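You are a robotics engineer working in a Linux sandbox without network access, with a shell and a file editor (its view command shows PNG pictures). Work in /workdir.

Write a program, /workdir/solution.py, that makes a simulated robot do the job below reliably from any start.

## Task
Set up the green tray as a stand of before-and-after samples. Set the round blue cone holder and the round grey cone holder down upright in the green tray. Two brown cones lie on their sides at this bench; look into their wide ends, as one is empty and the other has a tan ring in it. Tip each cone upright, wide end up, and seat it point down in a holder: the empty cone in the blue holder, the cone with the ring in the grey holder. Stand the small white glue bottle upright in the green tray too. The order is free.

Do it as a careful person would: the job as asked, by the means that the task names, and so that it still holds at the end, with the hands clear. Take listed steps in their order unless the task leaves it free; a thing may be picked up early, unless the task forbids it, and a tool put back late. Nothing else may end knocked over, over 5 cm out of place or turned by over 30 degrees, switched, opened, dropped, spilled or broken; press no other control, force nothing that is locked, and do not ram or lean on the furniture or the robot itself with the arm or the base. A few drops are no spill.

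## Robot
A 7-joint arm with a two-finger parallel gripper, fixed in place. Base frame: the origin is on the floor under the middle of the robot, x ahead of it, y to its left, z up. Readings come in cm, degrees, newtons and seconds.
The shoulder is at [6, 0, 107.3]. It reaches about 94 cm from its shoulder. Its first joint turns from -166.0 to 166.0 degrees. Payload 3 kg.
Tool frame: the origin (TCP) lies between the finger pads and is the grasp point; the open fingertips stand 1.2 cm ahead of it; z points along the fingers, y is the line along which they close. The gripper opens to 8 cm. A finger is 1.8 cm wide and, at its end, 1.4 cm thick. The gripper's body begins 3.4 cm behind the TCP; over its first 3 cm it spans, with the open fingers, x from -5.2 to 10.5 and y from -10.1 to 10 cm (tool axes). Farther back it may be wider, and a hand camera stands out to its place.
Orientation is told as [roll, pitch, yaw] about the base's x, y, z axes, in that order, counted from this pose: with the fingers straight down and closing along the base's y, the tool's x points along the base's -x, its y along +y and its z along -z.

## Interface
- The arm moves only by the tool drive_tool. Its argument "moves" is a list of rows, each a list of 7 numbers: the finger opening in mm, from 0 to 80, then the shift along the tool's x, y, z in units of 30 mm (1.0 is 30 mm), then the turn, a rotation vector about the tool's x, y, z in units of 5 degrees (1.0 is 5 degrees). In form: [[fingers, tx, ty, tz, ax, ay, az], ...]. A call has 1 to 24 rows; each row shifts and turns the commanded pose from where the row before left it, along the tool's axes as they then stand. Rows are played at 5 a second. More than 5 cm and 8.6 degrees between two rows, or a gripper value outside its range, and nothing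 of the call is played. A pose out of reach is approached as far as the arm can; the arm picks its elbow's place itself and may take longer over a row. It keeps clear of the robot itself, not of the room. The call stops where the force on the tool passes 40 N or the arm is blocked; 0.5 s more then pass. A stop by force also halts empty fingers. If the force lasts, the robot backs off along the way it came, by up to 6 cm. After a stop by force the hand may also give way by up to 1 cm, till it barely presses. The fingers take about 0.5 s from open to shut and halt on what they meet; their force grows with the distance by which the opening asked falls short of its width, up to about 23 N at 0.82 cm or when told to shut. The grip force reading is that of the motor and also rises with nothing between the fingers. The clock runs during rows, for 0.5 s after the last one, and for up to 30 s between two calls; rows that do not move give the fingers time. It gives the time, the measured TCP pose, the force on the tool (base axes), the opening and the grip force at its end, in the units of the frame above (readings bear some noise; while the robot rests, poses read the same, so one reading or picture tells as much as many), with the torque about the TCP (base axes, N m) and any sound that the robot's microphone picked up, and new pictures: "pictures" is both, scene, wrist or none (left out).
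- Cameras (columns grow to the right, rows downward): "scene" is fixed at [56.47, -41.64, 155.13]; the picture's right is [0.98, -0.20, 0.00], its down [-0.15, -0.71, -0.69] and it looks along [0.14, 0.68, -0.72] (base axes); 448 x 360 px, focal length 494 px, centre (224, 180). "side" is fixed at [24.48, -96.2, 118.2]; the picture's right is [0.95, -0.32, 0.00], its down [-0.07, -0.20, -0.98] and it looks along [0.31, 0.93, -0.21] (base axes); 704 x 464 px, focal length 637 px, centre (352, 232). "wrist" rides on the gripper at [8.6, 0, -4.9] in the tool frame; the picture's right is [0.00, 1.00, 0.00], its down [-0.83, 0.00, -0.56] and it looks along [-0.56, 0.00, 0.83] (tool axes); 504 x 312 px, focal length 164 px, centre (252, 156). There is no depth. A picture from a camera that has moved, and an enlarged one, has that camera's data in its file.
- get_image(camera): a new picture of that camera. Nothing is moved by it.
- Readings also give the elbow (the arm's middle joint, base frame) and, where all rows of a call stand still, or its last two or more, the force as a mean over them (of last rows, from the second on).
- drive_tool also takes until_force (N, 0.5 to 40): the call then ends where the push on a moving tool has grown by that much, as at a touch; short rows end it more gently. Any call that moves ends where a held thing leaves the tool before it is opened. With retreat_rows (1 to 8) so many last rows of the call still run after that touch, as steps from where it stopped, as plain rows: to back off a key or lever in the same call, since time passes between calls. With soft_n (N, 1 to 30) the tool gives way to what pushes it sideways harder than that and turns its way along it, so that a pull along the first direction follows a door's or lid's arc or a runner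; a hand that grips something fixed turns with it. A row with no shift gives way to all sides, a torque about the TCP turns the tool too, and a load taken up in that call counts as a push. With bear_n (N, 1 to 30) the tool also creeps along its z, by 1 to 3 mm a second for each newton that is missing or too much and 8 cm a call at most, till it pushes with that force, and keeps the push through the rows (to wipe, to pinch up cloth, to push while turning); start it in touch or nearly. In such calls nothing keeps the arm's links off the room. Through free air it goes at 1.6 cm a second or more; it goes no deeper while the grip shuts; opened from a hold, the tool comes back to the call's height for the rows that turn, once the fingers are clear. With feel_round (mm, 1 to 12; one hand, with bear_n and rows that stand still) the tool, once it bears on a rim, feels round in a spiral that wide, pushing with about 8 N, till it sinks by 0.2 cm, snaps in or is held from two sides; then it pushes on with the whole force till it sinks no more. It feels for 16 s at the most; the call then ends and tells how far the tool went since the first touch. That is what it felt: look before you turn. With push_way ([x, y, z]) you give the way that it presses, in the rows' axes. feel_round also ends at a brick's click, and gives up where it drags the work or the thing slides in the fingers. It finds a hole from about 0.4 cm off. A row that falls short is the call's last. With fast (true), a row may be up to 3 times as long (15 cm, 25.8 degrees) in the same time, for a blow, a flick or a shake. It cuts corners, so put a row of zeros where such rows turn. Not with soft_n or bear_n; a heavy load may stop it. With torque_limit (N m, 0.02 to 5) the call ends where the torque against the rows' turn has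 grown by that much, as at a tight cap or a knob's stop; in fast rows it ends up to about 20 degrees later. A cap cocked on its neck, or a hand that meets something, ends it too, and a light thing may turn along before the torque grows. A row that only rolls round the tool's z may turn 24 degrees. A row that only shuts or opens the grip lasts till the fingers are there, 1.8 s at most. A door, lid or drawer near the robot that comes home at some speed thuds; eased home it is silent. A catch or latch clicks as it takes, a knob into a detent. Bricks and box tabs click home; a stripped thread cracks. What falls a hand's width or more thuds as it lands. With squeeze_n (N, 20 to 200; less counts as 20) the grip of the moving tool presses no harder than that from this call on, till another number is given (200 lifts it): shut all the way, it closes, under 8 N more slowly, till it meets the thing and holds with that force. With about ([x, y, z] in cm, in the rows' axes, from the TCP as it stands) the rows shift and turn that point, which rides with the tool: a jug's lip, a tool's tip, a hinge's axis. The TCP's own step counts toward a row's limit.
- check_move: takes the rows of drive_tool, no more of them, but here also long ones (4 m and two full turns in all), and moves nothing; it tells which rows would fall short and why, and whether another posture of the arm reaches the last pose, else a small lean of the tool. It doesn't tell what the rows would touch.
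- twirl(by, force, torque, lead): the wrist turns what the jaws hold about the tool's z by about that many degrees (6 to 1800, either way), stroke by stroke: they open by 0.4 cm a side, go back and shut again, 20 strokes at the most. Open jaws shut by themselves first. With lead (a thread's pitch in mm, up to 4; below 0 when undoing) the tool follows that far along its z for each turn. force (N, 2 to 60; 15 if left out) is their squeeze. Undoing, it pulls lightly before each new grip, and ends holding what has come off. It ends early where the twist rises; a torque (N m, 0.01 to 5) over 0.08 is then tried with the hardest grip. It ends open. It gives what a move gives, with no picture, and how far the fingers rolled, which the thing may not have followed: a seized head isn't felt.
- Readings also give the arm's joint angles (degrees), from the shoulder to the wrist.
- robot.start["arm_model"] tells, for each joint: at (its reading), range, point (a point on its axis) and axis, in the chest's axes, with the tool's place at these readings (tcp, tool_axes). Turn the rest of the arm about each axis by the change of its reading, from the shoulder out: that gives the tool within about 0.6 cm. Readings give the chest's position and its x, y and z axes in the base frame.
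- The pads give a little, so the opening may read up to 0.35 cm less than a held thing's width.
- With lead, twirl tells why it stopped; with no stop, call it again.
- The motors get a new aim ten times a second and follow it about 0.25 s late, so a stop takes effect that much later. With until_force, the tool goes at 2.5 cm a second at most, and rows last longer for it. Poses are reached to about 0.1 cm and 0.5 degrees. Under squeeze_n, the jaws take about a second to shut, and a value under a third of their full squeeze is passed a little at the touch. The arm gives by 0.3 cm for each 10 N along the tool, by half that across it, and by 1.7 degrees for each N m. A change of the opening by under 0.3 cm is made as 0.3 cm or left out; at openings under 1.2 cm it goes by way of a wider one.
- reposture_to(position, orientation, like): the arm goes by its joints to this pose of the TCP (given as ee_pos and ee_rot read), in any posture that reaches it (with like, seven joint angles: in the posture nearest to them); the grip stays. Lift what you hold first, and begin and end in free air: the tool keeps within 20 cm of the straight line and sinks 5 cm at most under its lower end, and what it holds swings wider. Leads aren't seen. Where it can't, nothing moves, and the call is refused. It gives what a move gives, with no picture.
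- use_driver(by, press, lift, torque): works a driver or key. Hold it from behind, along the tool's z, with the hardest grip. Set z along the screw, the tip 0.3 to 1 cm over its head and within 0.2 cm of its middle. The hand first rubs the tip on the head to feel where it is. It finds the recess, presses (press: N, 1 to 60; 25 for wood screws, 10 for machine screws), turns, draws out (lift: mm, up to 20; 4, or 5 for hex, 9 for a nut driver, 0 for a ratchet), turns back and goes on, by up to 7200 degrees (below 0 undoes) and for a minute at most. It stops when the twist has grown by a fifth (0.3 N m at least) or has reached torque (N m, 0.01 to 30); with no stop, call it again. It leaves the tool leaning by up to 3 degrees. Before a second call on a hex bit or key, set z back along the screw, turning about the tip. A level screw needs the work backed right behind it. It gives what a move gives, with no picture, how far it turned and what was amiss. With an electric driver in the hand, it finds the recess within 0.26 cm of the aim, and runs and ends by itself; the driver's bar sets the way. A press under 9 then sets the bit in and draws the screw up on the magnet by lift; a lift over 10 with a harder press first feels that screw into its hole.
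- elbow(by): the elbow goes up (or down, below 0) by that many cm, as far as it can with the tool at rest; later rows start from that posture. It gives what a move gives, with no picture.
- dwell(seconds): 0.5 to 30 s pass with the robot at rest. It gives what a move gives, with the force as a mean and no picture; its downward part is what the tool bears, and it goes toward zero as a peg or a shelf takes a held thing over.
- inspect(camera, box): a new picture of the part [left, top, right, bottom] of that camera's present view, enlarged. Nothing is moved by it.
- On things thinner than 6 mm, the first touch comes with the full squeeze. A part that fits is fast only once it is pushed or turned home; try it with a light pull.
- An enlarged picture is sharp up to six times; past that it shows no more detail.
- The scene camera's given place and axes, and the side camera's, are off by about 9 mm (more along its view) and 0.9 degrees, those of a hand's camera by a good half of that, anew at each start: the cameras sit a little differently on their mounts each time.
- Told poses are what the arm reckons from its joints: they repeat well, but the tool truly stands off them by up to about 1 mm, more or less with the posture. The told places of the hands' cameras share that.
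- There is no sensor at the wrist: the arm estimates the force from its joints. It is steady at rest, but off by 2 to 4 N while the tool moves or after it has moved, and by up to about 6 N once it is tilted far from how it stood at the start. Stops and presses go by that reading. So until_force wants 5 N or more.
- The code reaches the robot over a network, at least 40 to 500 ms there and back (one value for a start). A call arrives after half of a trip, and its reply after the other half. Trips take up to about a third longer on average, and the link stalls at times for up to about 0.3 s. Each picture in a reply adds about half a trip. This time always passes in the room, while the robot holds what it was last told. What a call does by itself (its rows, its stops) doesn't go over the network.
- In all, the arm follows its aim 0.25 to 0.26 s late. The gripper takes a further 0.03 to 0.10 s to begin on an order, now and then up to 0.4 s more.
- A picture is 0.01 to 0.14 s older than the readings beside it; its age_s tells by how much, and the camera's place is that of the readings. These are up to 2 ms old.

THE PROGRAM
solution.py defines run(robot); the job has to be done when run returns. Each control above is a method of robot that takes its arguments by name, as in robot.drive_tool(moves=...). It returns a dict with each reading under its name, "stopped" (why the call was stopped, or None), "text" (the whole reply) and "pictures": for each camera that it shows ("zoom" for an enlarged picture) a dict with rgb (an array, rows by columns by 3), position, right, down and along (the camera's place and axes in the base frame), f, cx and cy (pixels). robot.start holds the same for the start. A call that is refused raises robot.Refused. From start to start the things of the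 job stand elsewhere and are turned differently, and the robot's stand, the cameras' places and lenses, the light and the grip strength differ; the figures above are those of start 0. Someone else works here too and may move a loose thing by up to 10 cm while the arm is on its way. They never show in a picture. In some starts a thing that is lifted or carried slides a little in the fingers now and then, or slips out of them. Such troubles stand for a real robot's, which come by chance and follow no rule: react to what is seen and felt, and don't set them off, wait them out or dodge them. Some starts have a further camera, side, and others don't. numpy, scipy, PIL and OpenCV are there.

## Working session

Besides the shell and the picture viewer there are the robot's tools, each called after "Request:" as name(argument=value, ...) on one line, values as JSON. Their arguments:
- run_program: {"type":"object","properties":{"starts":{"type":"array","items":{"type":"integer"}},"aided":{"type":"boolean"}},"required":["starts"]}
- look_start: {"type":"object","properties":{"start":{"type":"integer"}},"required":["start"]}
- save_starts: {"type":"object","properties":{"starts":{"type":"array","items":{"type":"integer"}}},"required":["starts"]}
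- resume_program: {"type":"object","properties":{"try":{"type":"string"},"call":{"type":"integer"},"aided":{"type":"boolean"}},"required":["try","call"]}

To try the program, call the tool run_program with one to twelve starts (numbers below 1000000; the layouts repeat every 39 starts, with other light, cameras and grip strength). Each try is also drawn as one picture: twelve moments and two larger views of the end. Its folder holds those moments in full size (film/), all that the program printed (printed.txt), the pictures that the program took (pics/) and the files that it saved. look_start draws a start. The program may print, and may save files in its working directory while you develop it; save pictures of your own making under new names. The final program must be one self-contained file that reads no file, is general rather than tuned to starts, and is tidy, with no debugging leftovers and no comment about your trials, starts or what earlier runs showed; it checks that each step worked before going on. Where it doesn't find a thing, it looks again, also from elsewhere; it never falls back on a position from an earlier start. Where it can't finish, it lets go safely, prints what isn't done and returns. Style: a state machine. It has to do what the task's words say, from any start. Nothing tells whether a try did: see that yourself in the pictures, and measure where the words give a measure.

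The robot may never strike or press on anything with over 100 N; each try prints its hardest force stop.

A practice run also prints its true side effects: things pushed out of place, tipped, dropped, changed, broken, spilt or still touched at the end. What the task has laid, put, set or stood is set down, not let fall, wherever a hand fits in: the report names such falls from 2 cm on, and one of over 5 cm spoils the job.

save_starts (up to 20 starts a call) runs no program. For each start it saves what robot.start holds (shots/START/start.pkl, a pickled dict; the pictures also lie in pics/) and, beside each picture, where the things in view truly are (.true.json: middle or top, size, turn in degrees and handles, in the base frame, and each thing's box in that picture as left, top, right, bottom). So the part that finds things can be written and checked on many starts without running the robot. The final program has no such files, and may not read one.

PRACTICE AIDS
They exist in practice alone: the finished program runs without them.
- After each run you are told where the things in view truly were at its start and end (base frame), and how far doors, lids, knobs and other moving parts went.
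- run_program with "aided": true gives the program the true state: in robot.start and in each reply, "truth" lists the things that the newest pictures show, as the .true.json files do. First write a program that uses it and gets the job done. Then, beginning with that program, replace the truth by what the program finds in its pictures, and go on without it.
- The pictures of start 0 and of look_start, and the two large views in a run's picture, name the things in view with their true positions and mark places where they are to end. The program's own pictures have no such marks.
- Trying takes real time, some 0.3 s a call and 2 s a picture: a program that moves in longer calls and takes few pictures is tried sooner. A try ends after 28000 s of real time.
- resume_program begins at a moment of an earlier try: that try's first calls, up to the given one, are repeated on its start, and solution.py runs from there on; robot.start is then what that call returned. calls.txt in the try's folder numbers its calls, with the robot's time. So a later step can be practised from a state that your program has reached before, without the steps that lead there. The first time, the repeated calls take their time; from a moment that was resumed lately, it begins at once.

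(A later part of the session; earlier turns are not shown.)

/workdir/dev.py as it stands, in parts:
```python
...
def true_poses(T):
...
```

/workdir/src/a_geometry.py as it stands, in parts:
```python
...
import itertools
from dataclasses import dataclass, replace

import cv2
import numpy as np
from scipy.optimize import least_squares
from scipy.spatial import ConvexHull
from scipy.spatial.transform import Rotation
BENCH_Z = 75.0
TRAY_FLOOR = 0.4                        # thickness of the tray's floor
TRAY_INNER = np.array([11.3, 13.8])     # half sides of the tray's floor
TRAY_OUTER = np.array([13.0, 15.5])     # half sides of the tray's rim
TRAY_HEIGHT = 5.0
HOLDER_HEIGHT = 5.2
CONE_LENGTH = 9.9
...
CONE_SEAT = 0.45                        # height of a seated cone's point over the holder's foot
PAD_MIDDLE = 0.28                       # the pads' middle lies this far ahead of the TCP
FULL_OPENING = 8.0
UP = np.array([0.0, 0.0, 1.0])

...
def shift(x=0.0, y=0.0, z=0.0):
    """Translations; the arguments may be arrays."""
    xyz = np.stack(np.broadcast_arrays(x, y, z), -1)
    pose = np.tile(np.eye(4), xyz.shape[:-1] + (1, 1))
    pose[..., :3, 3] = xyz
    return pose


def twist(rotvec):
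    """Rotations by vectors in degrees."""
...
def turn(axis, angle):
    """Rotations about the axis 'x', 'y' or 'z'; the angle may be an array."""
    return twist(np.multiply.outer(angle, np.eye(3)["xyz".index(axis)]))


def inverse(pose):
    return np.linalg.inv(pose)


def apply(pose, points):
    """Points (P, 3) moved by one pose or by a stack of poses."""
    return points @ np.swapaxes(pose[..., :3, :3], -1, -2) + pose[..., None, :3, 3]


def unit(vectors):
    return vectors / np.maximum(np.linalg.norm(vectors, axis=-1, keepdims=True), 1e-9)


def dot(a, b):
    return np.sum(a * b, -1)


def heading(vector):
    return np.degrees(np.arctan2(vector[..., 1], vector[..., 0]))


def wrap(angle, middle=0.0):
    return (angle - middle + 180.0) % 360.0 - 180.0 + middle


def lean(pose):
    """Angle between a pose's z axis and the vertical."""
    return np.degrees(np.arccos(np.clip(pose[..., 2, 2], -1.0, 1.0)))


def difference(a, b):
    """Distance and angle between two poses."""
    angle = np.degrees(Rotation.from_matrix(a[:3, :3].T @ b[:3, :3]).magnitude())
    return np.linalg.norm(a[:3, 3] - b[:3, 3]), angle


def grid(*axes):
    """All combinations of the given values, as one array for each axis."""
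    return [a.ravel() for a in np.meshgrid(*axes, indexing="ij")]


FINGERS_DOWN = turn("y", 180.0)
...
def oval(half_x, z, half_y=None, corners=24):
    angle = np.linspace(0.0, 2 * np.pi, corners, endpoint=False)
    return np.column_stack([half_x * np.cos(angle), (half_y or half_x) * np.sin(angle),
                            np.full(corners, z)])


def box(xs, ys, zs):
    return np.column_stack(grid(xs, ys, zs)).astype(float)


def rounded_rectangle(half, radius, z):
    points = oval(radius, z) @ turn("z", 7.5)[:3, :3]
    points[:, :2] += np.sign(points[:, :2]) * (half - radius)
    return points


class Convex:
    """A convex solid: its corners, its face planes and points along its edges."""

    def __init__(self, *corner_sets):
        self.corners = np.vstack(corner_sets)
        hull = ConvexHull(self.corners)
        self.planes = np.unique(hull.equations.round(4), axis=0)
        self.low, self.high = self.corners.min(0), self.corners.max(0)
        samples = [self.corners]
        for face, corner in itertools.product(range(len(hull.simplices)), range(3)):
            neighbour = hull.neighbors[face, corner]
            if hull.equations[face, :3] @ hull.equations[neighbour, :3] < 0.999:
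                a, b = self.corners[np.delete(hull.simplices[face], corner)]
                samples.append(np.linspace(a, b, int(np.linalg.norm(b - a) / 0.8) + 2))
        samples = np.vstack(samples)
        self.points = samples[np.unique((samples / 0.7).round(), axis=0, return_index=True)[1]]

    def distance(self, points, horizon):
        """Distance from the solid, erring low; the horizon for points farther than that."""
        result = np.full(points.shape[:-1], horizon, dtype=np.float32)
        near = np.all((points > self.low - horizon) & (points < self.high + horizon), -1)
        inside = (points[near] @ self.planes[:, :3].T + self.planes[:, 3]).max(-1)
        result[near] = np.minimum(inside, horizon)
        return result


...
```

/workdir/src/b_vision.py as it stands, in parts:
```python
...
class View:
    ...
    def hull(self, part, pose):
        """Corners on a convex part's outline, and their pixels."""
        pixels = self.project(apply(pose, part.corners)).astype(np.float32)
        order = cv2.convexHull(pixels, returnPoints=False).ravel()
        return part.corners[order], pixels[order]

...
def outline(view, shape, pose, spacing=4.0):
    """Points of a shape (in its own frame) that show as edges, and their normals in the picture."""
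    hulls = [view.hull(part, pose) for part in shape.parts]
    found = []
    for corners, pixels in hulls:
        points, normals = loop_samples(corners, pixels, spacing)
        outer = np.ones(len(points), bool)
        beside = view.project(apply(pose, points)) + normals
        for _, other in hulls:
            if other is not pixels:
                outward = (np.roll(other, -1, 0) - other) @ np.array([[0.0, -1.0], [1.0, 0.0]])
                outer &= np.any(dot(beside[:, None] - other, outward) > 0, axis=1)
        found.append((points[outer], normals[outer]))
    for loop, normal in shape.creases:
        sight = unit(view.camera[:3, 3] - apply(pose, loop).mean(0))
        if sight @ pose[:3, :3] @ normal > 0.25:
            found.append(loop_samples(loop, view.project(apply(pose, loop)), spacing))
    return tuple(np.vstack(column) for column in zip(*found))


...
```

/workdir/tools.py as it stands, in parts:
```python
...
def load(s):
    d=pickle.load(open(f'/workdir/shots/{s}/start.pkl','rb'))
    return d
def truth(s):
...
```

```bash
cd /workdir; python - <<'E'
s=open('src/a_geometry.py').read()
i=s.index('class Convex:')
s=s[:i]+'''def surface_points(triangles, spacing):
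    """Points spread over triangles, about one for each cell of the given spacing."""
    points = []
    for a, b, c in triangles:
        count = int(2 * max(np.linalg.norm(b - a), np.linalg.norm(c - a)) / spacing) + 2
        u, v = grid(*[np.linspace(0.0, 1.0, count)] * 2)
        points.append((a + np.outer(u, b - a) + np.outer(v, c - a))[u + v < 1.001])
    points = np.vstack([np.vstack(triangles)] + points)
    return points[np.unique((points / spacing).round(), axis=0, return_index=True)[1]]


class Shape:
    """A union of convex parts, each given by its corners.

    The parts give the outline in a picture. Creases are level loops that show as edges from
    above. Solids, where given, stand in for the parts when clearances are worked out.
    """
    CELL = 0.25

    def __init__(self, parts, creases=(), solids=None):
        self.parts, self.creases = parts, creases
        self.solids = solids or parts
        self.corners = np.vstack(parts)
        self.middle = (self.corners.min(0) + self.corners.max(0)) / 2
        self.radius = np.linalg.norm(self.corners - self.middle, axis=1).max()
        self.origin = self.corners.min(0) - HORIZON

    @cached_property
    def points(self):
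        return surface_points([t for s in self.solids for t in s[ConvexHull(s).simplices]], 0.8)

    @cached_property
    def field(self):
        """The distance from the shape on a grid round it, erring low near edges."""
        x, y, z = np.ix_(*[np.arange(low, high + HORIZON + self.CELL, self.CELL, dtype=np.float32)
                           for low, high in zip(self.origin, self.corners.max(0))])
        field = np.float32(HORIZON)
        for solid in self.solids:
            planes = np.unique(ConvexHull(solid).equations.round(4), axis=0).astype(np.float32)
            heights = (a * x + b * y + (c * z + d) for a, b, c, d in planes)
            field = np.minimum(field, reduce(np.maximum, heights))
        return field

    def gaps(self, poses, points):
        """The least distance from the shape, at each pose, to any of the points."""
        to_cells = (shift(*(0.5 - self.origin / self.CELL))
                    @ np.diag([1 / self.CELL] * 3 + [1.0]) @ inverse(poses)).astype(np.float32)
        points = np.column_stack([points, np.ones(len(points))]).astype(np.float32).T
        last = np.array(self.field.shape, np.float32)[:, None] - 1
        gaps = np.full(len(poses), HORIZON)
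        for first in range(0, len(poses) if points.size else 0, 64):
            cells = np.clip(to_cells[first:first + 64, :3] @ points, 0, last).astype(np.int32)
            gaps[first:first + 64] = self.field[cells[:, 0], cells[:, 1], cells[:, 2]].min(1)
        return gaps

    def lowest(self, poses):
        return apply(poses, self.corners)[..., 2].min(-1)


def solid(*corner_sets):
    return np.vstack(corner_sets)


def tray_walls():
    walls = []
    for (along, across), side in itertools.product([(0, 1), (1, 0)], (-1, 1)):
        low = box([side * TRAY_INNER[across]], [-TRAY_INNER[along], TRAY_INNER[along]], [TRAY_FLOOR])
        high = box(side * (TRAY_OUTER[across] - np.array([0.0, 0.9])),
                   [-TRAY_OUTER[along], TRAY_OUTER[along]], [TRAY_HEIGHT])
        walls.append(solid(low, high)[:, [across, along, 2]])
    return walls


TRAY = Shape([solid(rounded_rectangle(TRAY_INNER + 0.4, 1.6, 0.0),
                    rounded_rectangle(TRAY_OUTER, 2.0, TRAY_HEIGHT - 0.3),
                    rounded_rectangle(TRAY_OUTER, 2.0, TRAY_HEIGHT))], solids=tray_walls())
HOLDER = Shape([solid(oval(4.0, 0.0), oval(4.0, 0.65), oval(2.85, 1.1)),
                solid(oval(2.85, 1.1), oval(2.77, HOLDER_HEIGHT))],
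               creases=[oval(2.15, HOLDER_HEIGHT, corners=6), oval(2.75, HOLDER_HEIGHT)])
CONE = Shape([solid(oval(0.17, 0.0, corners=6), oval(4.1, CONE_LENGTH, corners=6))])
BOTTLE = Shape([solid(oval(1.55, 0.0, 1.0), oval(1.7, 0.2, 1.15), oval(1.7, 4.4, 1.15),
                      oval(1.45, 5.4, 1.0), oval(0.65, 6.25, 0.6)),
                solid(oval(0.77, 6.3), oval(0.77, 7.2), oval(0.38, 7.5)),
                solid(oval(0.38, 7.5, corners=12), oval(0.12, 10.8, corners=12))])


def fingertip(opening, side):
    ys = side * (opening / 2 + np.array([0.0, 1.4]))
    return solid(box([-0.9, 0.9], ys, [-0.65, 0.9]), box([-0.6, 0.6], ys, [1.2]))


def finger_shank(opening, side):
    return solid(box([-0.9, 0.9], side * (opening / 2 + np.array([0.6, 1.5])), [-0.65]),
                 box([-1.05, 1.05], side * (opening / 2 + np.array([0.9, 2.65])), [-2.3, -3.4]))


def fingers(opening):
    return [part(opening, side) for part in (fingertip, finger_shank) for side in (-1, 1)]


HAND_BODY = Shape([
    solid(box([-1.9, 1.9], [-9.7, 9.7], [-3.4]), box([-2.3, 2.3], [-10.3, 10.3], [-4.6]),
          box([-3.1, 3.1], [-10.1, 10.1], [-10.8])),                                      # palm
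    box([-5.3, -2.0], [-1.7, 1.7], [-4.2, -8.2]),                                         # counterweight
    box([7.4, 11.2], [-1.4, 1.4], [-4.6, -8.2]),                                          # camera
    solid(box([2.5], [-0.6, 0.6], [-8.6, -9.9]), box([8.5], [-0.6, 0.6], [-6.4, -7.7])),  # its rod
    solid(oval(4.6, -10.5, corners=12), oval(4.6, -15.5, corners=12),
          box([-2.8, 2.8], [-9.3], [-10.5, -15.5])),                                      # last link
    solid(oval(4.6, -15.5, corners=12), oval(4.6, -29.0, corners=12))])                   # last joint
HAND = Shape(HAND_BODY.parts + fingers(FULL_OPENING))
HAND_ON_ITS_WAY_IN = Shape([solid(part, part - HOVER * UP) for part in HAND.parts])
'''
s=s.replace('''from dataclasses import dataclass, replace
''','''from dataclasses import dataclass, replace
from functools import cache, cached_property, reduce
''').replace('from scipy.spatial import ConvexHull','from scipy.spatial import ConvexHull, KDTree')
s=s.replace('''UP = np.array''','''HOVER = 11.0                            # the hand comes in and leaves this far along its fingers
HORIZON = 3.0                           # clearances beyond this count as ample
UP = np.array''')
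open('src/a_geometry.py','w').write(s)
s=open('src/b_vision.py').read()
s=s.replace('apply(pose, part.corners)','apply(pose, part)').replace('part.corners[order]','part[order]')
s=s.replace('for loop, normal in shape.creases','for loop in shape.creases').replace('sight @ pose[:3, :3] @ normal > 0.25','sight @ pose[:3, 2] > 0.25')
open('src/b_vision.py','w').write(s)
E
cat > src/d_reach.py <<'E'


# ---------------------------------------------------------------- reach and clearance

SHOULDER = np.array([6.0, 0.0, 107.3])
UPPER_ARM, FOREARM, FOREARM_KINK = 32.66, 39.28, np.radians(12.1)
WRIST_BEHIND, WRIST_ASIDE = 20.7, 8.8           # the wrist's place from the TCP and the tool's axis
ROLLS = np.linspace(-203.0, 113.0, 56)          # readings of the last joint that are tried
ARM_BALLS = np.array([[0, -0.5], [0, 4], [0, 8], [9, 7], [18, 4], [27, 0]])  # up the forearm, leftward
ARM_RADIUS = 5.3


def polar(points):
    """Distance and bearing from the shoulder, seen from above."""
    away = points - SHOULDER
    return np.hypot(away[..., 0], away[..., 1]), heading(away)


def from_polar(radius, bearing, z):
    return shift(SHOULDER[0] + radius * np.cos(np.radians(bearing)),
                 SHOULDER[1] + radius * np.sin(np.radians(bearing)), z)


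def excess(value, start, width):
    """A cost that is nil up to start and has grown to one a width later."""
    return (np.maximum(value - start, 0.0) / width) ** 2


class Postures:
    """The easiest arm posture for each tool pose. Its strain is infinite out of reach."""

    def __init__(self, tools):
        x, y, z, tcp = (tools[:, None, :3, k].astype(np.float32) for k in range(4))
        roll = np.radians(ROLLS, dtype=np.float32)[:, None]
        outward = np.sin(roll) * y - np.cos(roll) * x
        hinge = np.cross(outward, z)
        wrist = tcp - WRIST_BEHIND * z - WRIST_ASIDE * outward - SHOULDER.astype(np.float32)
        span = np.sqrt(dot(wrist, wrist))
        along = wrist / span[..., None]
        left = unit(np.cross(UP.astype(np.float32), along))
        up = np.cross(along, left)
        cosine = (span ** 2 + FOREARM ** 2 - UPPER_ARM ** 2) / (2 * span * FOREARM)
        bend = np.arccos(np.clip(cosine, -1, 1)) + FOREARM_KINK

        # The elbow swings out of the upright plane till the forearm is square to the wrist's hinge.
        a, b = dot(up, hinge), dot(left, hinge)
        ratio = dot(along, hinge) / np.tan(bend) / np.maximum(np.hypot(a, b), 1e-6)
        middle = np.arctan2(b, a)
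        swing = middle - np.sign(middle) * np.arccos(np.clip(ratio, -1, 1))
        cos, sin = np.cos(swing)[..., None], np.sin(swing)[..., None]
        up, left = cos * up + sin * left, cos * left - sin * up
        forearm = np.cos(bend)[..., None] * along - np.sin(bend)[..., None] * up
        spin = np.degrees(np.arccos(np.clip(dot(left, hinge), -1, 1)))
        flex = np.degrees(np.arctan2(dot(np.cross(forearm, z), hinge), dot(forearm, z)))
        swing = np.abs(np.degrees(swing))

        strain = ((swing / 20) ** 2 + (spin / 90) ** 2 + excess(-flex, 15, 12)
                  + excess(span, 70.0, 1.5) + excess(np.abs(ROLLS + 45), 140, 18))
        strain[(span > UPPER_ARM + FOREARM - 0.1) | (np.abs(ratio) > 1) | (swing > 35)
               | (spin > 140) | (flex < -29)] = np.inf
        best = np.arange(len(tools)), strain.argmin(1)
        self.strain, self.roll = strain[best], ROLLS[best[1]]
        self.balls = (SHOULDER + wrist[best][:, None] - ARM_BALLS[:, :1] * forearm[best][:, None]
                      + ARM_BALLS[:, 1:] * hinge[best][:, None])


def arm_gaps(balls, points):
    """The least distance from the wrist and the forearm to the points."""
    distances = KDTree(points).query(balls, distance_upper_bound=ARM_RADIUS + HORIZON)[0]
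    return np.minimum(distances.min(-1) - ARM_RADIUS, HORIZON)


def crowding(gaps, least=0.5, ample=2.5):
    """The cost of passing close to something."""
    return np.where(gaps < least, np.inf, 4.0 * excess(-gaps, -ample, ample - least))


class Stances:
    """Tool poses that the hand comes in to along its fingers, and what they cost."""

    def __init__(self, tools, floor, fixed, cost=0.0):
        self.tools, flat = tools, tools.reshape(-1, 4, 4)
        cost = (cost + crowding(HAND.lowest(tools) - floor, 0.25, 1.0)).ravel()
        index = np.flatnonzero(np.isfinite(cost))
        postures = Postures(flat[index])
        cost[index] += postures.strain
        reached = np.isfinite(postures.strain)
        self.index, self.balls = index[reached], postures.balls[reached]
        cost[self.index] += 0.3 * Postures(flat[self.index] @ shift(z=-HOVER)).strain
        self.cost = cost.reshape(tools.shape[:-2]) + self.crowding(fixed)
        usable = np.isfinite(self.cost.ravel()[self.index])
        self.index, self.balls = self.index[usable], self.balls[usable]

    def crowding(self, points):
        """What each pose costs more if there are such points to keep clear of."""
        cost = np.zeros(self.tools.shape[:-2], np.float32)
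        if len(self.index) and len(points):
            gaps = HAND_ON_ITS_WAY_IN.gaps(self.tools.reshape(-1, 4, 4)[self.index], points)
            cost.flat[self.index] = crowding(np.minimum(gaps, arm_gaps(self.balls, points)))
        return cost


# ---------------------------------------------------------------- routes

def swing_and_twist(pose):
    """A pose's lean (a rotation vector in its own axes) and then its turn about the vertical."""
    swing = unit(np.cross(pose[2, :3], UP)) * lean(pose)
    return swing, heading((pose @ twist(-swing))[:3, 0])


def straight(a, b, step=3.0):
    """Tool poses on the short way from a to b, without a."""
    distance, angle = difference(a, b)
    share = np.linspace(0.0, 1.0, int(max(distance / step, angle / 6.0)) + 2)[1:, None]
    rotvec = Rotation.from_matrix(a[:3, :3].T @ b[:3, :3]).as_rotvec(degrees=True)
    return shift(*(share * (b - a)[:3, 3]).T) @ a @ twist(share * rotvec)


def sweep(a, b, frame, roll_change):
    """Tool poses from a to b round the shoulder, such that a frame in the hand leans evenly."""
    ends = []
    for pose in (a @ frame, b @ frame):
        swing, spin = swing_and_twist(pose)
        ends.append(np.array([*polar(pose[:3, 3]), pose[2, 3], spin, *swing]))
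    change = ends[1] - ends[0]
    change[3] = wrap(change[3], change[1] - roll_change)
    count = max(np.linalg.norm([change[0], np.radians(change[1]) * ends[0][0], change[2]]) / 2.5,
                np.linalg.norm(change[3:]) / 6.0)
    values = ends[0] + np.linspace(0.0, 1.0, int(count) + 2)[1:, None] * change
    return from_polar(*values.T[:3]) @ turn("z", values[:, 3]) @ twist(values[:, 4:]) @ inverse(frame)


def routes(start, roll, goal, points, load=None, held=FINGERS_DOWN):
    """Ways from one tool pose to another, the best first: up, round the shoulder and down.

    A load is a shape at the pose `held` in the hand; it is carried as low as is safe.
    """
    def raised(tool, height, reach):
        place = (tool @ held)[:3, 3]
        radius, bearing = polar(place)
        there = from_polar(min(radius, reach), bearing, max(place[2], BENCH_Z + height))
        return shift(z=there[2, 3] - place[2]) @ tool, shift(*(there[:3, 3] - place)) @ tool

    roll_change = Postures(goal[None]).roll[0] - roll
    found = {}
    heights = (1.0, 3.5, 7.0, 9.5, 13.5, 18.0) if load else (12.0, 17.0, 22.0, 28.0)
    for height, reach in itertools.product(heights, (100.0, 74.0, 64.0)):
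        (up, drawn_in), (above, near) = raised(start, height, reach), raised(goal, height, reach)
        way = np.vstack([straight(start, up), straight(up, drawn_in), sweep(drawn_in, near, held, roll_change),
                         straight(near, above), straight(above, goal)])
        key = way.round(2).tobytes()
        postures = Postures(way)
        if key in found or np.isinf(postures.strain[1:]).any() or np.abs(np.diff(postures.roll[1:])).max() > 150:
            continue
        gaps = np.minimum(HAND.gaps(way, points), arm_gaps(postures.balls, points))
        gaps = np.minimum(gaps, HAND.lowest(way) - BENCH_Z + 1.0)
        if load:
            gaps = np.minimum(gaps, load.gaps(way @ held, points) + 0.3)
            gaps = np.minimum(gaps, 5.0 * (load.lowest(way @ held) - BENCH_Z) + 1.0)
        cost = crowding(gaps, min(0.5, gaps[0] - 0.3, gaps[-1] - 0.3)).sum()
        if np.isfinite(cost):
            found[key] = (cost + postures.strain[1:].mean() + 0.02 * len(way) + 0.1 * height, way)
    return [way for _, way in sorted(found.values(), key=lambda entry: entry[0])]
E
cat > src/e_plan.py <<'E'


# ---------------------------------------------------------------- grips

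@dataclass
class Grips:
    """Tool poses in a thing's frame, by kind and by copy. The copies of one kind differ by a
    turn about the thing's axis that makes no difference to where it is set down."""
    poses: np.ndarray
    cost: np.ndarray
    firm: np.ndarray        # good enough for more than a short, low shift


def clear_grips(shape, poses, cost, firm, copy_turns):
    poses = turn("z", copy_turns) @ poses[:, None]
    way_in = [HAND_BODY.gaps(poses.reshape(-1, 4, 4) @ shift(z=-back), shape.points) for back in (0, 2, 4)]
    cost = cost[:, None] + 0.3 * crowding(np.min(way_in, 0), 0.25, 1.0).reshape(poses.shape[:2])
    usable = np.isfinite(cost).any(1)
    return Grips(poses[usable], cost[usable], firm[usable])


def side_grips(shape, stances, turns, copy_turns):
    """Grips square across a thing's axis. A stance is the tool's tilt from that axis, the TCP's
    height, and how far the TCP stays short of the axis."""
    stance, bearing, flip = grid(np.arange(len(stances)), turns, [0.0, 180.0])
    tilt, height, short = np.array(stances)[stance].T
    poses = (turn("z", bearing) @ shift(-short, 0.0, height) @ turn("y", -tilt)
             @ FINGERS_DOWN @ turn("z", flip))
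    shallow = np.maximum(short - PAD_MIDDLE, 0.0)
    return clear_grips(shape, poses, 0.01 * tilt + 5.0 * shallow, shallow < 0.1, copy_turns)


def rim_grips():
    """Grips on two opposite flats of a cone, with the pads astride the rim of its mouth."""
    tilt, flip = grid([24.0, 32.0, 40.0, 48.0, 55.0, 62.0, 71.0], [0.0, 180.0])
    poses = (shift(-1.05, 0.0, CONE_LENGTH - 0.1) @ turn("y", -tilt) @ FINGERS_DOWN
             @ turn("z", flip) @ shift(z=-PAD_MIDDLE))
    return clear_grips(CONE, poses, ((tilt - 40.0) / 25.0) ** 2, tilt > 0, np.arange(6) * 60.0)


@cache
def grips_for(shape):
    if shape is CONE:
        return rim_grips()
    if shape is HOLDER:
        stances = [(0, 3.7, 0.0), (12, 3.7, 0.05), (24, 3.9, 0.1), (34, 4.1, 0.2), (44, 4.3, 0.3),
                   (55, 4.0, 0.3), (75, 3.5, 0.3), (95, 3.3, 0.3)]
        stances += itertools.product((34, 42, 50), (4.9,), (0.5, 0.8, 1.05))
        return side_grips(HOLDER, stances, np.arange(4) * 15.0, np.arange(6) * 60.0)
    stances = list(itertools.product((32, 40, 48, 56), (3.6, 4.3), (0.2,))) + [(90, 3.0, 0.35)]
    stances += itertools.product((36, 44, 52), (4.6,), (0.5, 0.8, 1.0))
    stances += itertools.product((40, 50), (7.0,), (0.4, 0.8))
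    return side_grips(BOTTLE, stances, [0.0], np.arange(24) * 15.0)


# ---------------------------------------------------------------- the job

SHAPES = {"green tray": TRAY, "grey holder": HOLDER, "blue holder": HOLDER, "glue bottle": BOTTLE,
          "ring cone": CONE, "empty cone": CONE}
SEATS = {"ring cone": "grey holder", "empty cone": "blue holder"}
JOBS = ("grey holder", "ring cone", "blue holder", "empty cone", "glue bottle")
SPOTS = shift(*grid([-5.6, 0.0, 5.6], [-8.2, 0.0, 8.2], [TRAY_FLOOR]))
REGRIP_COST, UNDONE_COST = 4.0, 100.0


class Scene:
    """Where the things of the job are, and the points of the furniture round them."""

    def __init__(self):
        self.poses = {}
        self.furniture = np.empty((0, 3))
        self.bench = np.empty((0, 2))       # points known to lie on the bench

    def points(self, *without):
        return np.vstack([self.furniture] + [apply(pose, SHAPES[name].points)
                                             for name, pose in self.poses.items() if name not in without])

    def in_tray(self, points):
        local = apply(inverse(self.poses["green tray"]), points)
        return np.all(np.abs(local[..., :2]) < TRAY_INNER + 0.5, -1)

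    def floor(self, points):
        return BENCH_Z + TRAY_FLOOR * self.in_tray(points)

    def is_done(self, name):
        pose = self.poses.get(name)
        if pose is None:
            return False
        if name not in SEATS:
            foot = pose[None, :3, 3]
            return bool(self.in_tray(foot)[0] and lean(pose) < 4 and foot[0, 2] < self.floor(foot)[0] + 0.5)
        if not self.is_done(SEATS[name]):
            return False
        point = (inverse(self.poses[SEATS[name]]) @ pose)[:3, 3]
        return bool(np.hypot(*point[:2]) < 1.0 and point[2] < CONE_SEAT + 0.8 and lean(pose) < 7)


@dataclass
class Move:
    """Take a thing with a grip (the tool in its frame) and set it down at a goal."""
    name: str
    grip: np.ndarray
    goal: np.ndarray
    final: bool


class Options:
    """The ways to pick one thing up and to set it down at any of some targets."""

    def __init__(self, scene, name, targets, fixed, barred, any_grip=False):
        self.name, self.targets, self.grips = name, targets, grips_for(SHAPES[name])
        pose = scene.poses[name]
        tools = pose @ self.grips.poses
        self.picks = Stances(tools, scene.floor(pose[None, :3, 3]), fixed, self.grips.cost + barred(tools))
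        tools = targets[:, None, None] @ self.grips.poses
        fit = np.where(self.grips.firm | any_grip, 0.0, np.inf)[:, None]
        self.places = Stances(tools, scene.floor(targets[:, :3, 3])[:, None, None], fixed, fit + barred(tools))

    def crowding(self, other, pose):
        """What the picks and the places cost more with another thing at that pose."""
        points = apply(pose, SHAPES[other].points)
        places = self.places.crowding(points)
        if other != SEATS.get(self.name):
            places += crowding(SHAPES[self.name].gaps(self.targets, points), 0.8, 3.0)[:, None, None]
        return self.picks.crowding(points), places

    def move(self, picks, places, target, final):
        kind = (picks.min(1) + places[target].min(1)).argmin()
        grip = self.grips.poses[kind, picks[kind].argmin()]
        return Move(self.name, grip, self.places.tools[target, kind, places[target, kind].argmin()]
                    @ inverse(grip), final)


class Planner:
    """Finds the order, the spots in the tray and the grips that leave the most room throughout."""

    def __init__(self, scene, barred=lambda tools: 0.0):
        self.scene, self.barred = scene, barred
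        self.names = [name for name in JOBS if name in scene.poses]
        self.open = [name for name in self.names if not scene.is_done(name)
                     and SEATS.get(name, name) in scene.poses]
        self.fixed = scene.points(*self.open)
        spots = scene.poses["green tray"] @ SPOTS
        spots = shift(*spots[:, :3, 3].T) @ turn("z", polar(spots[:, :3, 3])[1])

        # A thing's place 0 is where it is; a cone's place n + 1 is the seat in its holder's place n.
        self.places, self.options = {}, {}
        for name in self.names:
            targets = spots[:0]
            if name in self.open:
                targets = self.places[SEATS[name]] @ shift(z=CONE_SEAT) if name in SEATS else spots
                self.options[name] = Options(scene, name, targets, self.fixed, barred)
            self.places[name] = np.vstack([scene.poses[name][None], targets])
        self.crowding = cache(lambda name, other, place:
                              self.options[name].crowding(other, self.places[other][place]))
        self.best = cache(self.best)

    def costs(self, name, state):
        """The costs of picks and places, with each thing at the place that the state gives."""
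        picks, places = self.options[name].picks.cost, self.options[name].places.cost
        for other, place in zip(self.names, state):
            if other != name:
                more = self.crowding(name, other, place)
                picks, places = picks + more[0], places + more[1]
        return picks, places

    def best(self, state):
        """The least cost of the rest of the job, and the step that it begins with."""
        at = dict(zip(self.names, state))
        waiting = [name for name in self.open if at[name] == 0]
        best = (UNDONE_COST * len(waiting), None)
        for name in waiting:
            if SEATS.get(name) in waiting:
                continue
            picks, places = self.costs(name, state)
            direct = (picks.min(1) + places.min(2)).min(1)
            regripped = picks.min() + REGRIP_COST + places.min((1, 2))
            for target in [at[SEATS[name]]] if name in SEATS else range(len(direct)):
                cost = min(direct[target], regripped[target])
                if cost < best[0]:
                    cost += self.best(tuple({**at, name: target + 1}.values()))[0]
                if cost < best[0]:
                    best = (cost, (name, target, direct[target] <= regripped[target]))
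        return best

    def next_move(self):
        state = (0,) * len(self.names)
        step = self.best(state)[1]
        if step is None:
            return None
        name, target, direct = step
        picks, places = self.costs(name, state)
        if direct:
            return self.options[name].move(picks, places, target, True)
        return self.shift_move(name, places[target].min(1))

    def shift_move(self, name, onward):
        """Set a thing down on free bench, where it can be gripped well for the way on."""
        scene, shape, pose = self.scene, SHAPES[name], self.scene.poses[name]
        others = scene.points(name)
        middle = apply(pose, shape.middle[None])[0]
        x, y = grid(*[np.arange(-24.0, 24.1, 3.0)] * 2)
        edges = ConvexHull(scene.bench).equations
        spots = middle + np.column_stack([x, y, 0 * x])
        spots = spots[((spots[:, :2] @ edges[:, :2].T + edges[:, 2]).max(1) < -1.0) & ~scene.in_tray(spots)]
        lift = shift(z=BENCH_Z - shape.lowest(pose))
        turns = [0.0] if lean(pose) < 10 else np.arange(-150.0, 181.0, 30.0)
        spot, angle = grid(np.arange(len(spots)), turns)
        targets = lift @ shift(*spots[spot].T) @ turn("z", angle) @ shift(*-middle) @ pose
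        rough = (crowding(shape.gaps(targets, others), 1.5, 3.0) + excess(polar(spots[spot])[0], 76.0, 5.0)
                 + 0.08 * np.linalg.norm(spots[spot] - middle, axis=1))
        order = np.argsort(rough)[:min(12 * len(turns), np.isfinite(rough).sum())]
        if not len(order):
            return None
        options = Options(scene, name, targets[order], others, self.barred, any_grip=True)
        picks, places = options.picks.cost, options.places.cost
        cost = (rough[order] + (picks.min(1) + places.min(2)).min(1)
                + (places.min(2) + options.grips.cost.min(1) + onward).min(1))
        return options.move(picks, places, cost.argmin(), False) if np.isfinite(cost.min()) else None
E
cat > v/t2.py <<'E'
import sys,time; sys.path.insert(0,'/workdir')
from dev import *
from tools import load, truth
np.set_printoptions(suppress=True,precision=2,linewidth=200)
def furniture(P):
    d=P['brown'][1]; yaw=heading(d[:3,2])+15; yaw=0 if abs(yaw)<20 else -45
    c=apply(d,CONE.middle[None])[0]
    B=shift(c[0],c[1],0)@turn('z',yaw)@shift(-45.2,-54.6,0)
    wall=box([70],np.arange(50,98,1.5),np.arange(75,120,1.5))
    bag=np.vstack([box(np.arange(-25,-2.6,2.0)+0.3,np.arange(48,94,2.),[90]),box([-2.7],np.arange(48,94,2.),np.arange(76,90,2.))])
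    return apply(B,np.vstack([wall,bag]))
NAMES={'tray':'green tray','grey':'grey holder','blue':'blue holder','bottle':'glue bottle','finis':'ring cone','brown':'empty cone'}
def scene_of(T):
    P=true_poses(T); sc=Scene()
    for k,(sh,p) in P.items():
        if sh is CONE: p=p@turn('z',0)
        sc.poses[NAMES[k]]=p
    sc.furniture=furniture(P)
    sc.bench=np.vstack([apply(p,SHAPES[n].corners[SHAPES[n].corners[:,2]<0.1])[:,:2] for n,p in sc.poses.items()])
    return sc
def desc(T):
    r,a=polar(T[:3,3]); z=T[:3,2]
    return 'r%4.1f tilt%3.0f to%4.0f st%4.1f'%(r,np.degrees(np.arccos(-z[2])),wrap(heading(z)-a),Postures(T[None]).strain[0])+' q7%5.0f'%Postures(T[None]).roll[0]
if __name__=='__main__':
  for s in map(int,sys.argv[1:]):
    sc=scene_of(truth(s)); print('== layout',s)
    for k in range(9):
        t=time.time(); pl=Planner(sc); m=pl.next_move(); t=time.time()-t
        if m is None: print('   none; undone',[n for n in JOBS if not sc.is_done(n)]); break
        pick=sc.poses[m.name]@m.grip; place=m.goal@m.grip
        t2=time.time(); R=routes(shift(z=1)@pick,Postures(pick[None]).roll[0],shift(z=6.5 if m.final and m.name in SEATS else 1.5)@place,sc.points(m.name),SHAPES[m.name],inverse(m.grip)); t2=time.time()-t2
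        print('  %-11s %d cost%6.1f | %s | %s | %s %.1fs routes %d %.1fs'%(m.name,m.final,pl.best((0,)*5)[0],desc(pick),desc(place),(inverse(sc.poses['green tray'])@m.goal)[:2,3],t,len(R),t2))
        sc.poses[m.name]=m.goal
        if all(sc.is_done(n) for n in JOBS): break
E
python v/t2.py 0 1 2 8
```

```text
== layout 0
  grey holder 1 cost  14.2 | r77.7 tilt  0 to 151 st 0.0 q7 -151 | r64.8 tilt  0 to  45 st 0.0 q7  -42 | [-5.6  8.2] 2.9s routes 12 0.3s
  ring cone   1 cost  12.9 | r53.7 tilt 34 to 138 st 0.1 q7  -36 | r64.1 tilt 48 to  61 st 0.7 q7 -128 | [-5.6  8.2] 0.7s routes 12 0.1s
  glue bottle 0 cost  11.2 | r90.2 tilt 50 to  -8 st 0.9 q7 -151 | r78.7 tilt 50 to   4 st 0.2 q7 -174 | [35.92  8.75] 1.2s routes 14 0.1s
  glue bottle 1 cost   5.9 | r79.0 tilt 32 to  65 st 0.2 q7   84 | r49.3 tilt 32 to-165 st 0.0 q7   -8 | [-0.  -8.2] 0.7s routes 12 0.1s
  blue holder 1 cost   4.9 | r88.8 tilt 34 to   2 st 1.4 q7   -2 | r58.4 tilt 34 to 120 st 0.1 q7 -146 | [5.6 0. ] 0.4s routes 12 0.1s
  empty cone  1 cost   1.3 | r66.3 tilt 39 to  87 st 0.3 q7    4 | r58.9 tilt 40 to 121 st 0.1 q7 -146 | [5.6 0. ] 0.0s routes 6 0.1s
== layout 1
  grey holder 1 cost  15.9 | r66.8 tilt 12 to 159 st 0.0 q7 -163 | r79.2 tilt 12 to  45 st 0.0 q7  -54 | [-5.6  8.2] 1.5s routes 11 0.1s
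  ring cone   1 cost  14.1 | r68.1 tilt 31 to 124 st 0.2 q7  -25 | r78.6 tilt 55 to  61 st 0.6 q7 -117 | [-5.6  8.2] 0.8s routes 18 0.2s
  glue bottle 0 cost  12.3 | r90.4 tilt 50 to   3 st 1.0 q7 -186 | r78.5 tilt 50 to -74 st 0.4 q7  -65 | [28.5 -0.9] 1.7s routes 14 0.1s
  glue bottle 1 cost   7.2 | r78.5 tilt 32 to  61 st 0.2 q7   84 | r71.3 tilt 32 to  90 st 0.2 q7   61 | [0. 0.] 0.6s routes 12 0.2s
  blue holder 1 cost   6.0 | r85.3 tilt 24 to  -4 st 0.0 q7    4 | r63.1 tilt 24 to   0 st 0.0 q7   -2 | [ 0.  -8.2] 0.3s routes 12 0.1s
  empty cone  1 cost   1.2 | r72.3 tilt 45 to  90 st 0.4 q7   15 | r62.0 tilt 32 to   0 st 0.0 q7   -2 | [ 0.  -8.2] 0.0s routes 10 0.1s
== layout 2
  grey holder 1 cost   6.2 | r62.2 tilt  0 to -49 st 0.0 q7   50 | r74.2 tilt  0 to 135 st 0.0 q7 -134 | [-5.6  8.2] 2.3s routes 11 0.3s
  ring cone   1 cost   4.6 | r63.1 tilt 34 to 136 st 0.1 q7  -31 | r73.6 tilt 48 to  61 st 0.6 q7 -117 | [-5.6  8.2] 1.1s routes 18 0.2s
  glue bottle 1 cost   3.1 | r77.3 tilt 40 to -84 st 0.3 q7  -65 | r66.4 tilt 40 to  90 st 0.3 q7   50 | [0. 0.] 0.9s routes 4 0.1s
  blue holder 1 cost   1.4 | r81.3 tilt 12 to  30 st 0.0 q7  -36 | r58.2 tilt 12 to   0 st 0.0 q7   -2 | [ 0.  -8.2] 0.6s routes 12 0.2s
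  empty cone  1 cost   1.1 | r68.4 tilt 45 to  92 st 0.4 q7   10 | r57.0 tilt 32 to   0 st 0.0 q7   -2 | [ 0.  -8.2] 0.0s routes 10 0.1s
== layout 8
  grey holder 1 cost  17.8 | r59.2 tilt 12 to 119 st 0.0 q7   50 | r55.5 tilt 12 to-120 st 0.0 q7  -48 | [ 5.6 -8.2] 1.8s routes 4 0.1s
  ring cone   1 cost  16.3 | r58.9 tilt 34 to 138 st 0.1 q7  -31 | r56.1 tilt 48 to 121 st 0.2 q7 -146 | [ 5.6 -8.2] 0.7s routes 6 0.1s
  glue bottle 1 cost  15.4 | r80.8 tilt 40 to  -1 st 0.0 q7 -174 | r63.5 tilt 40 to-120 st 0.1 q7  -36 | [5.6 0. ] 0.6s routes 9 0.1s
  blue holder 0 cost  12.1 | r90.2 tilt 50 to  -6 st 1.5 q7 -157 | r75.5 tilt 50 to -66 st 0.5 q7  -59 | [36.91 -1.13] 1.0s routes 13 0.1s
  blue holder 1 cost   1.0 | r75.9 tilt  0 to-109 st 0.0 q7   96 | r70.5 tilt  0 to-180 st 0.0 q7 -180 | [0.  8.2] 0.4s routes 10 0.3s
  empty cone  1 cost   1.0 | r66.4 tilt 45 to  96 st 0.3 q7    4 | r69.3 tilt 32 to  -0 st 0.0 q7   -2 | [0.  8.2] 0.0s routes 9 0.1s
```

```bash
cd /workdir; (python v/t2.py $(seq 3 7) $(seq 9 20) > v/o1.txt 2>&1 &  python v/t2.py $(seq 21 38) > v/o2.txt 2>&1; wait); cat v/o1.txt v/o2.txt | awk '/^==/{printf "\n%s:",$3; first=1; next} /cost/{if(first){match($0,/cost *[0-9.]+/); printf " %s",substr($0,RSTART,RLENGTH); first=0}; printf " %s%s%s",$1,($3=="0"?"*":""),($0~/routes 0/?"!NOROUTE":""); next} {printf " %s",$0}'
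```

```text
3: cost   5.9 grey ring glue blue empty!NOROUTE
4: cost  12.1 grey ring blue empty glue!NOROUTE
5: cost  10.7 grey ring glue blue!NOROUTE empty
6: cost   7.4 grey ring glue!NOROUTE blue empty
7: cost  12.5 grey ring blue empty glue!NOROUTE
9: cost  15.3 grey ring blue* blue empty glue
10: cost   7.9 glue grey ring blue empty
11: cost   8.6 grey ring glue!NOROUTE blue empty
12: cost   7.7 grey ring glue blue empty
13: cost   7.5 grey ring glue blue empty
14: cost  13.6 grey ring blue glue empty
15: cost  15.5 grey ring glue blue* blue empty!NOROUTE
16: cost  11.1 grey ring glue blue empty
17: cost   7.1 grey ring glue blue empty
18: cost  14.9 grey ring blue* blue empty glue
19: cost   9.1 grey ring glue blue empty
20: cost   6.1 grey ring glue blue empty
21: cost   8.8 grey ring glue blue empty
22: cost  10.6 grey ring glue* glue blue empty
23: cost  15.7 grey ring glue blue* blue empty
24: cost  14.1 grey ring glue* glue blue empty
25: cost  10.4 grey ring glue* glue blue empty
26: cost   9.0 grey ring glue blue empty
27: cost   8.3 grey ring glue blue empty
28: cost   5.6 grey ring glue blue empty
29: cost  16.3 grey ring glue blue*!NOROUTE blue empty
30: cost   8.0 grey ring glue blue empty
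31: cost 111.4 grey ring blue*!NOROUTE blue empty    none; undone ['glue bottle']
32: cost   7.3 grey ring glue blue empty
33: cost   9.6 blue grey ring empty glue
34: cost   6.2 grey ring glue blue empty
35: cost  15.5 grey ring glue* glue blue* blue empty!NOROUTE
36: cost  15.5 grey ring glue blue* blue empty
37: cost   7.8 grey ring glue blue empty
38: cost  14.3 grey ring glue blue* blue empty
```

```bash
cd /workdir; cat > src/f_arm.py <<'E'


# ---------------------------------------------------------------- the arm

class Arm:
    """Moves the tool along lists of poses and keeps the latest readings."""
    ROWS = 24

    def __init__(self, robot):
        self.robot = robot
        self.ordered = FULL_OPENING
        self.note(robot.start)

    def note(self, reply):
        roll, pitch, yaw = reply["ee_rot"]
        self.pose = (shift(*reply["ee_pos"]) @ turn("z", yaw) @ turn("y", pitch) @ turn("x", roll)
                     @ FINGERS_DOWN)
        self.opening, self.roll = reply["opening"], reply["joint angles"][6]
        return reply["stopped"]

    def rows(self, way):
        steps = inverse(np.vstack([self.pose[None], way[:-1]])) @ way
        turns = Rotation.from_matrix(steps[:, :3, :3]).as_rotvec(degrees=True)
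        return np.column_stack([np.full(len(way), 10 * self.ordered), steps[:, :3, 3] / 3, turns / 5]).tolist()

    def follow(self, way, **options):
        """Drive through the poses. Tells why the arm stopped on the way, if it did."""
        for part in np.array_split(way, -(-len(way) // self.ROWS)):
            part = np.vstack([straight(self.pose, part[0], 4.0), part[1:]])
            for first in range(0, len(part), self.ROWS):
                stopped = self.note(self.robot.drive_tool(moves=self.rows(part[first:first + self.ROWS]), **options))
                if stopped:
                    return stopped
        return None

    def move_to(self, goal, step=1.5, **options):
        return self.follow(straight(self.pose, goal, step), **options)

    def set_fingers(self, opening):
        self.ordered = opening
        self.note(self.robot.drive_tool(moves=self.rows(np.array([self.pose] * 3))))
E
cat > exp/aided1.py <<'E'

def true_poses(T):
    out={}
    for t in T:
        n=t['name']
        if n=='green packing tray':
            c=t.get('top',t.get('centre')); out['green tray']=shift(c[0],c[1],75)@turn('z',t['yaw'])
        if n in('blue cone holder','grey cone holder'): out[n[:4]+' holder']=shift(t['top'][0],t['top'][1],t['top'][2]-0.5)@turn('z',t['yaw'])
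        if n=='glue bottle': out[n]=shift(*t['centre'])@turn('z',t['yaw'])@turn('x',t['tilt'])@shift(0,0,-5.4)
        if n in('brown cone','finished cone') and t['centre'][2]>74: out['empty cone' if n[0]=='b' else 'ring cone']=shift(*t['centre'])@turn('z',t['yaw'])@turn('x',t['tilt'])@shift(0,0,-4.95)
    return out
def furniture(P):
    d=P['empty cone']; yaw=heading(d[:3,2])+15; yaw=0 if abs(yaw)<20 else -45
    c=apply(d,CONE.middle[None])[0]
    B=shift(c[0],c[1],0)@turn('z',yaw)@shift(-45.2,-54.6,0)
    wall=box([70],np.arange(50,98,1.5),np.arange(75,120,1.5))
    bag=np.vstack([box(np.arange(-25,-2.6,2.0)+0.3,np.arange(48,94,2.),[90]),box([-2.7],np.arange(48,94,2.),np.arange(76,90,2.))])
    return apply(B,np.vstack([wall,bag]))
def desc(T):
    r,a=polar(T[:3,3]); z=T[:3,2]; P=Postures(T[None])
    return 'r%4.1f tilt%3.0f to%4.0f st%4.1f q7%5.0f'%(r,np.degrees(np.arccos(-z[2])),wrap(heading(z)-a),P.strain[0],P.roll[0])
def run(robot):
    import pickle
    np.set_printoptions(suppress=True,precision=2,linewidth=200)
    log=[]
    class A(Arm):
        def note(s,o): s.o=o; return Arm.note(s,o)
    arm=A(robot); sc=Scene(); sc.poses=true_poses(robot.start['truth']); sc.furniture=furniture(sc.poses)
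    sc.bench=np.vstack([apply(p,SHAPES[n].corners[SHAPES[n].corners[:,2]<0.1])[:,:2] for n,p in sc.poses.items()])
    def rep(tag,goal,st):
        print('  ',tag,desc(goal),'err %.2f %.1f'%difference(arm.pose,goal),'q',arm.o['joint angles'],'F',arm.o['ft_force'],'op',arm.opening,'t',arm.o['time_s'],st or '')
    def travel(tag,goal,pts,*a):
        R=routes(arm.pose,arm.roll,goal,pts,*a)
        if not R: print('NO ROUTE',desc(arm.pose),desc(goal)); return False
        w=R[0]; sub=w[np.unique(np.linspace(0,len(w)-1,20).astype(int))]
        o=robot.check_move(moves=arm.rows(sub)); print('   check',len(w),{k:v for k,v in o.items() if k not in('pictures',)})
        st=arm.follow(w); rep(tag,goal,st); return True
    def look(tag):
        o=robot.get_image(camera='wrist'); z=robot.inspect(camera='wrist',box=[126,78,378,234])
        log.append(dict(tag=tag,pose=arm.pose,full=o['pictures']['wrist'],zoom=z['pictures']['zoom'],truth=o['truth'],opening=arm.opening,name=m.name,grip=m.grip,q=arm.o['joint angles'],poses=dict(sc.poses)))
        return true_poses(o['truth'])
    for k in range(9):
        m=Planner(sc).next_move()
        if m is None: break
        print(m.name,m.final)
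        pick=sc.poses[m.name]@m.grip
        if not travel('hover',pick@shift(z=-HOVER),sc.points()): break
        P=look('hover')
        if m.name in P and np.linalg.norm((P[m.name]-sc.poses[m.name])[:3,3])>0.5: print('MOVED',P[m.name][:3,3],sc.poses[m.name][:3,3]); sc.poses[m.name]=P[m.name]; continue
        rep('pick',pick,arm.move_to(pick)); 
        log.append(dict(tag='side',pic=robot.get_image(camera='side')['pictures']['side'],pose=arm.pose,q=arm.o['joint angles']))
        arm.set_fingers(0); rep('shut',pick,None)
        arm.move_to(shift(z=1.0)@pick); look('lifted')
        place=m.goal@m.grip; up=6.0 if m.name in SEATS and m.final else 1.5
        if not travel('over',shift(z=up)@place,sc.points(m.name),SHAPES[m.name],inverse(m.grip)): break
        look('over')
        rep('down',place,arm.move_to(shift(z=-0.5)@place,1.0,until_force=6))
        arm.set_fingers(8); sc.poses[m.name]=m.goal
        rep('back',place@shift(z=-HOVER),arm.move_to(place@shift(z=-HOVER)))
        P=look('after'); print('   placed off',(P[m.name]-m.goal)[:3,3] if m.name in P else None)
    pickle.dump(dict(start=robot.start,log=log),open('data.pkl','wb'))
E
cat src/[a-z]_*.py exp/aided1.py > solution.py
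```

```text
(no output)
```

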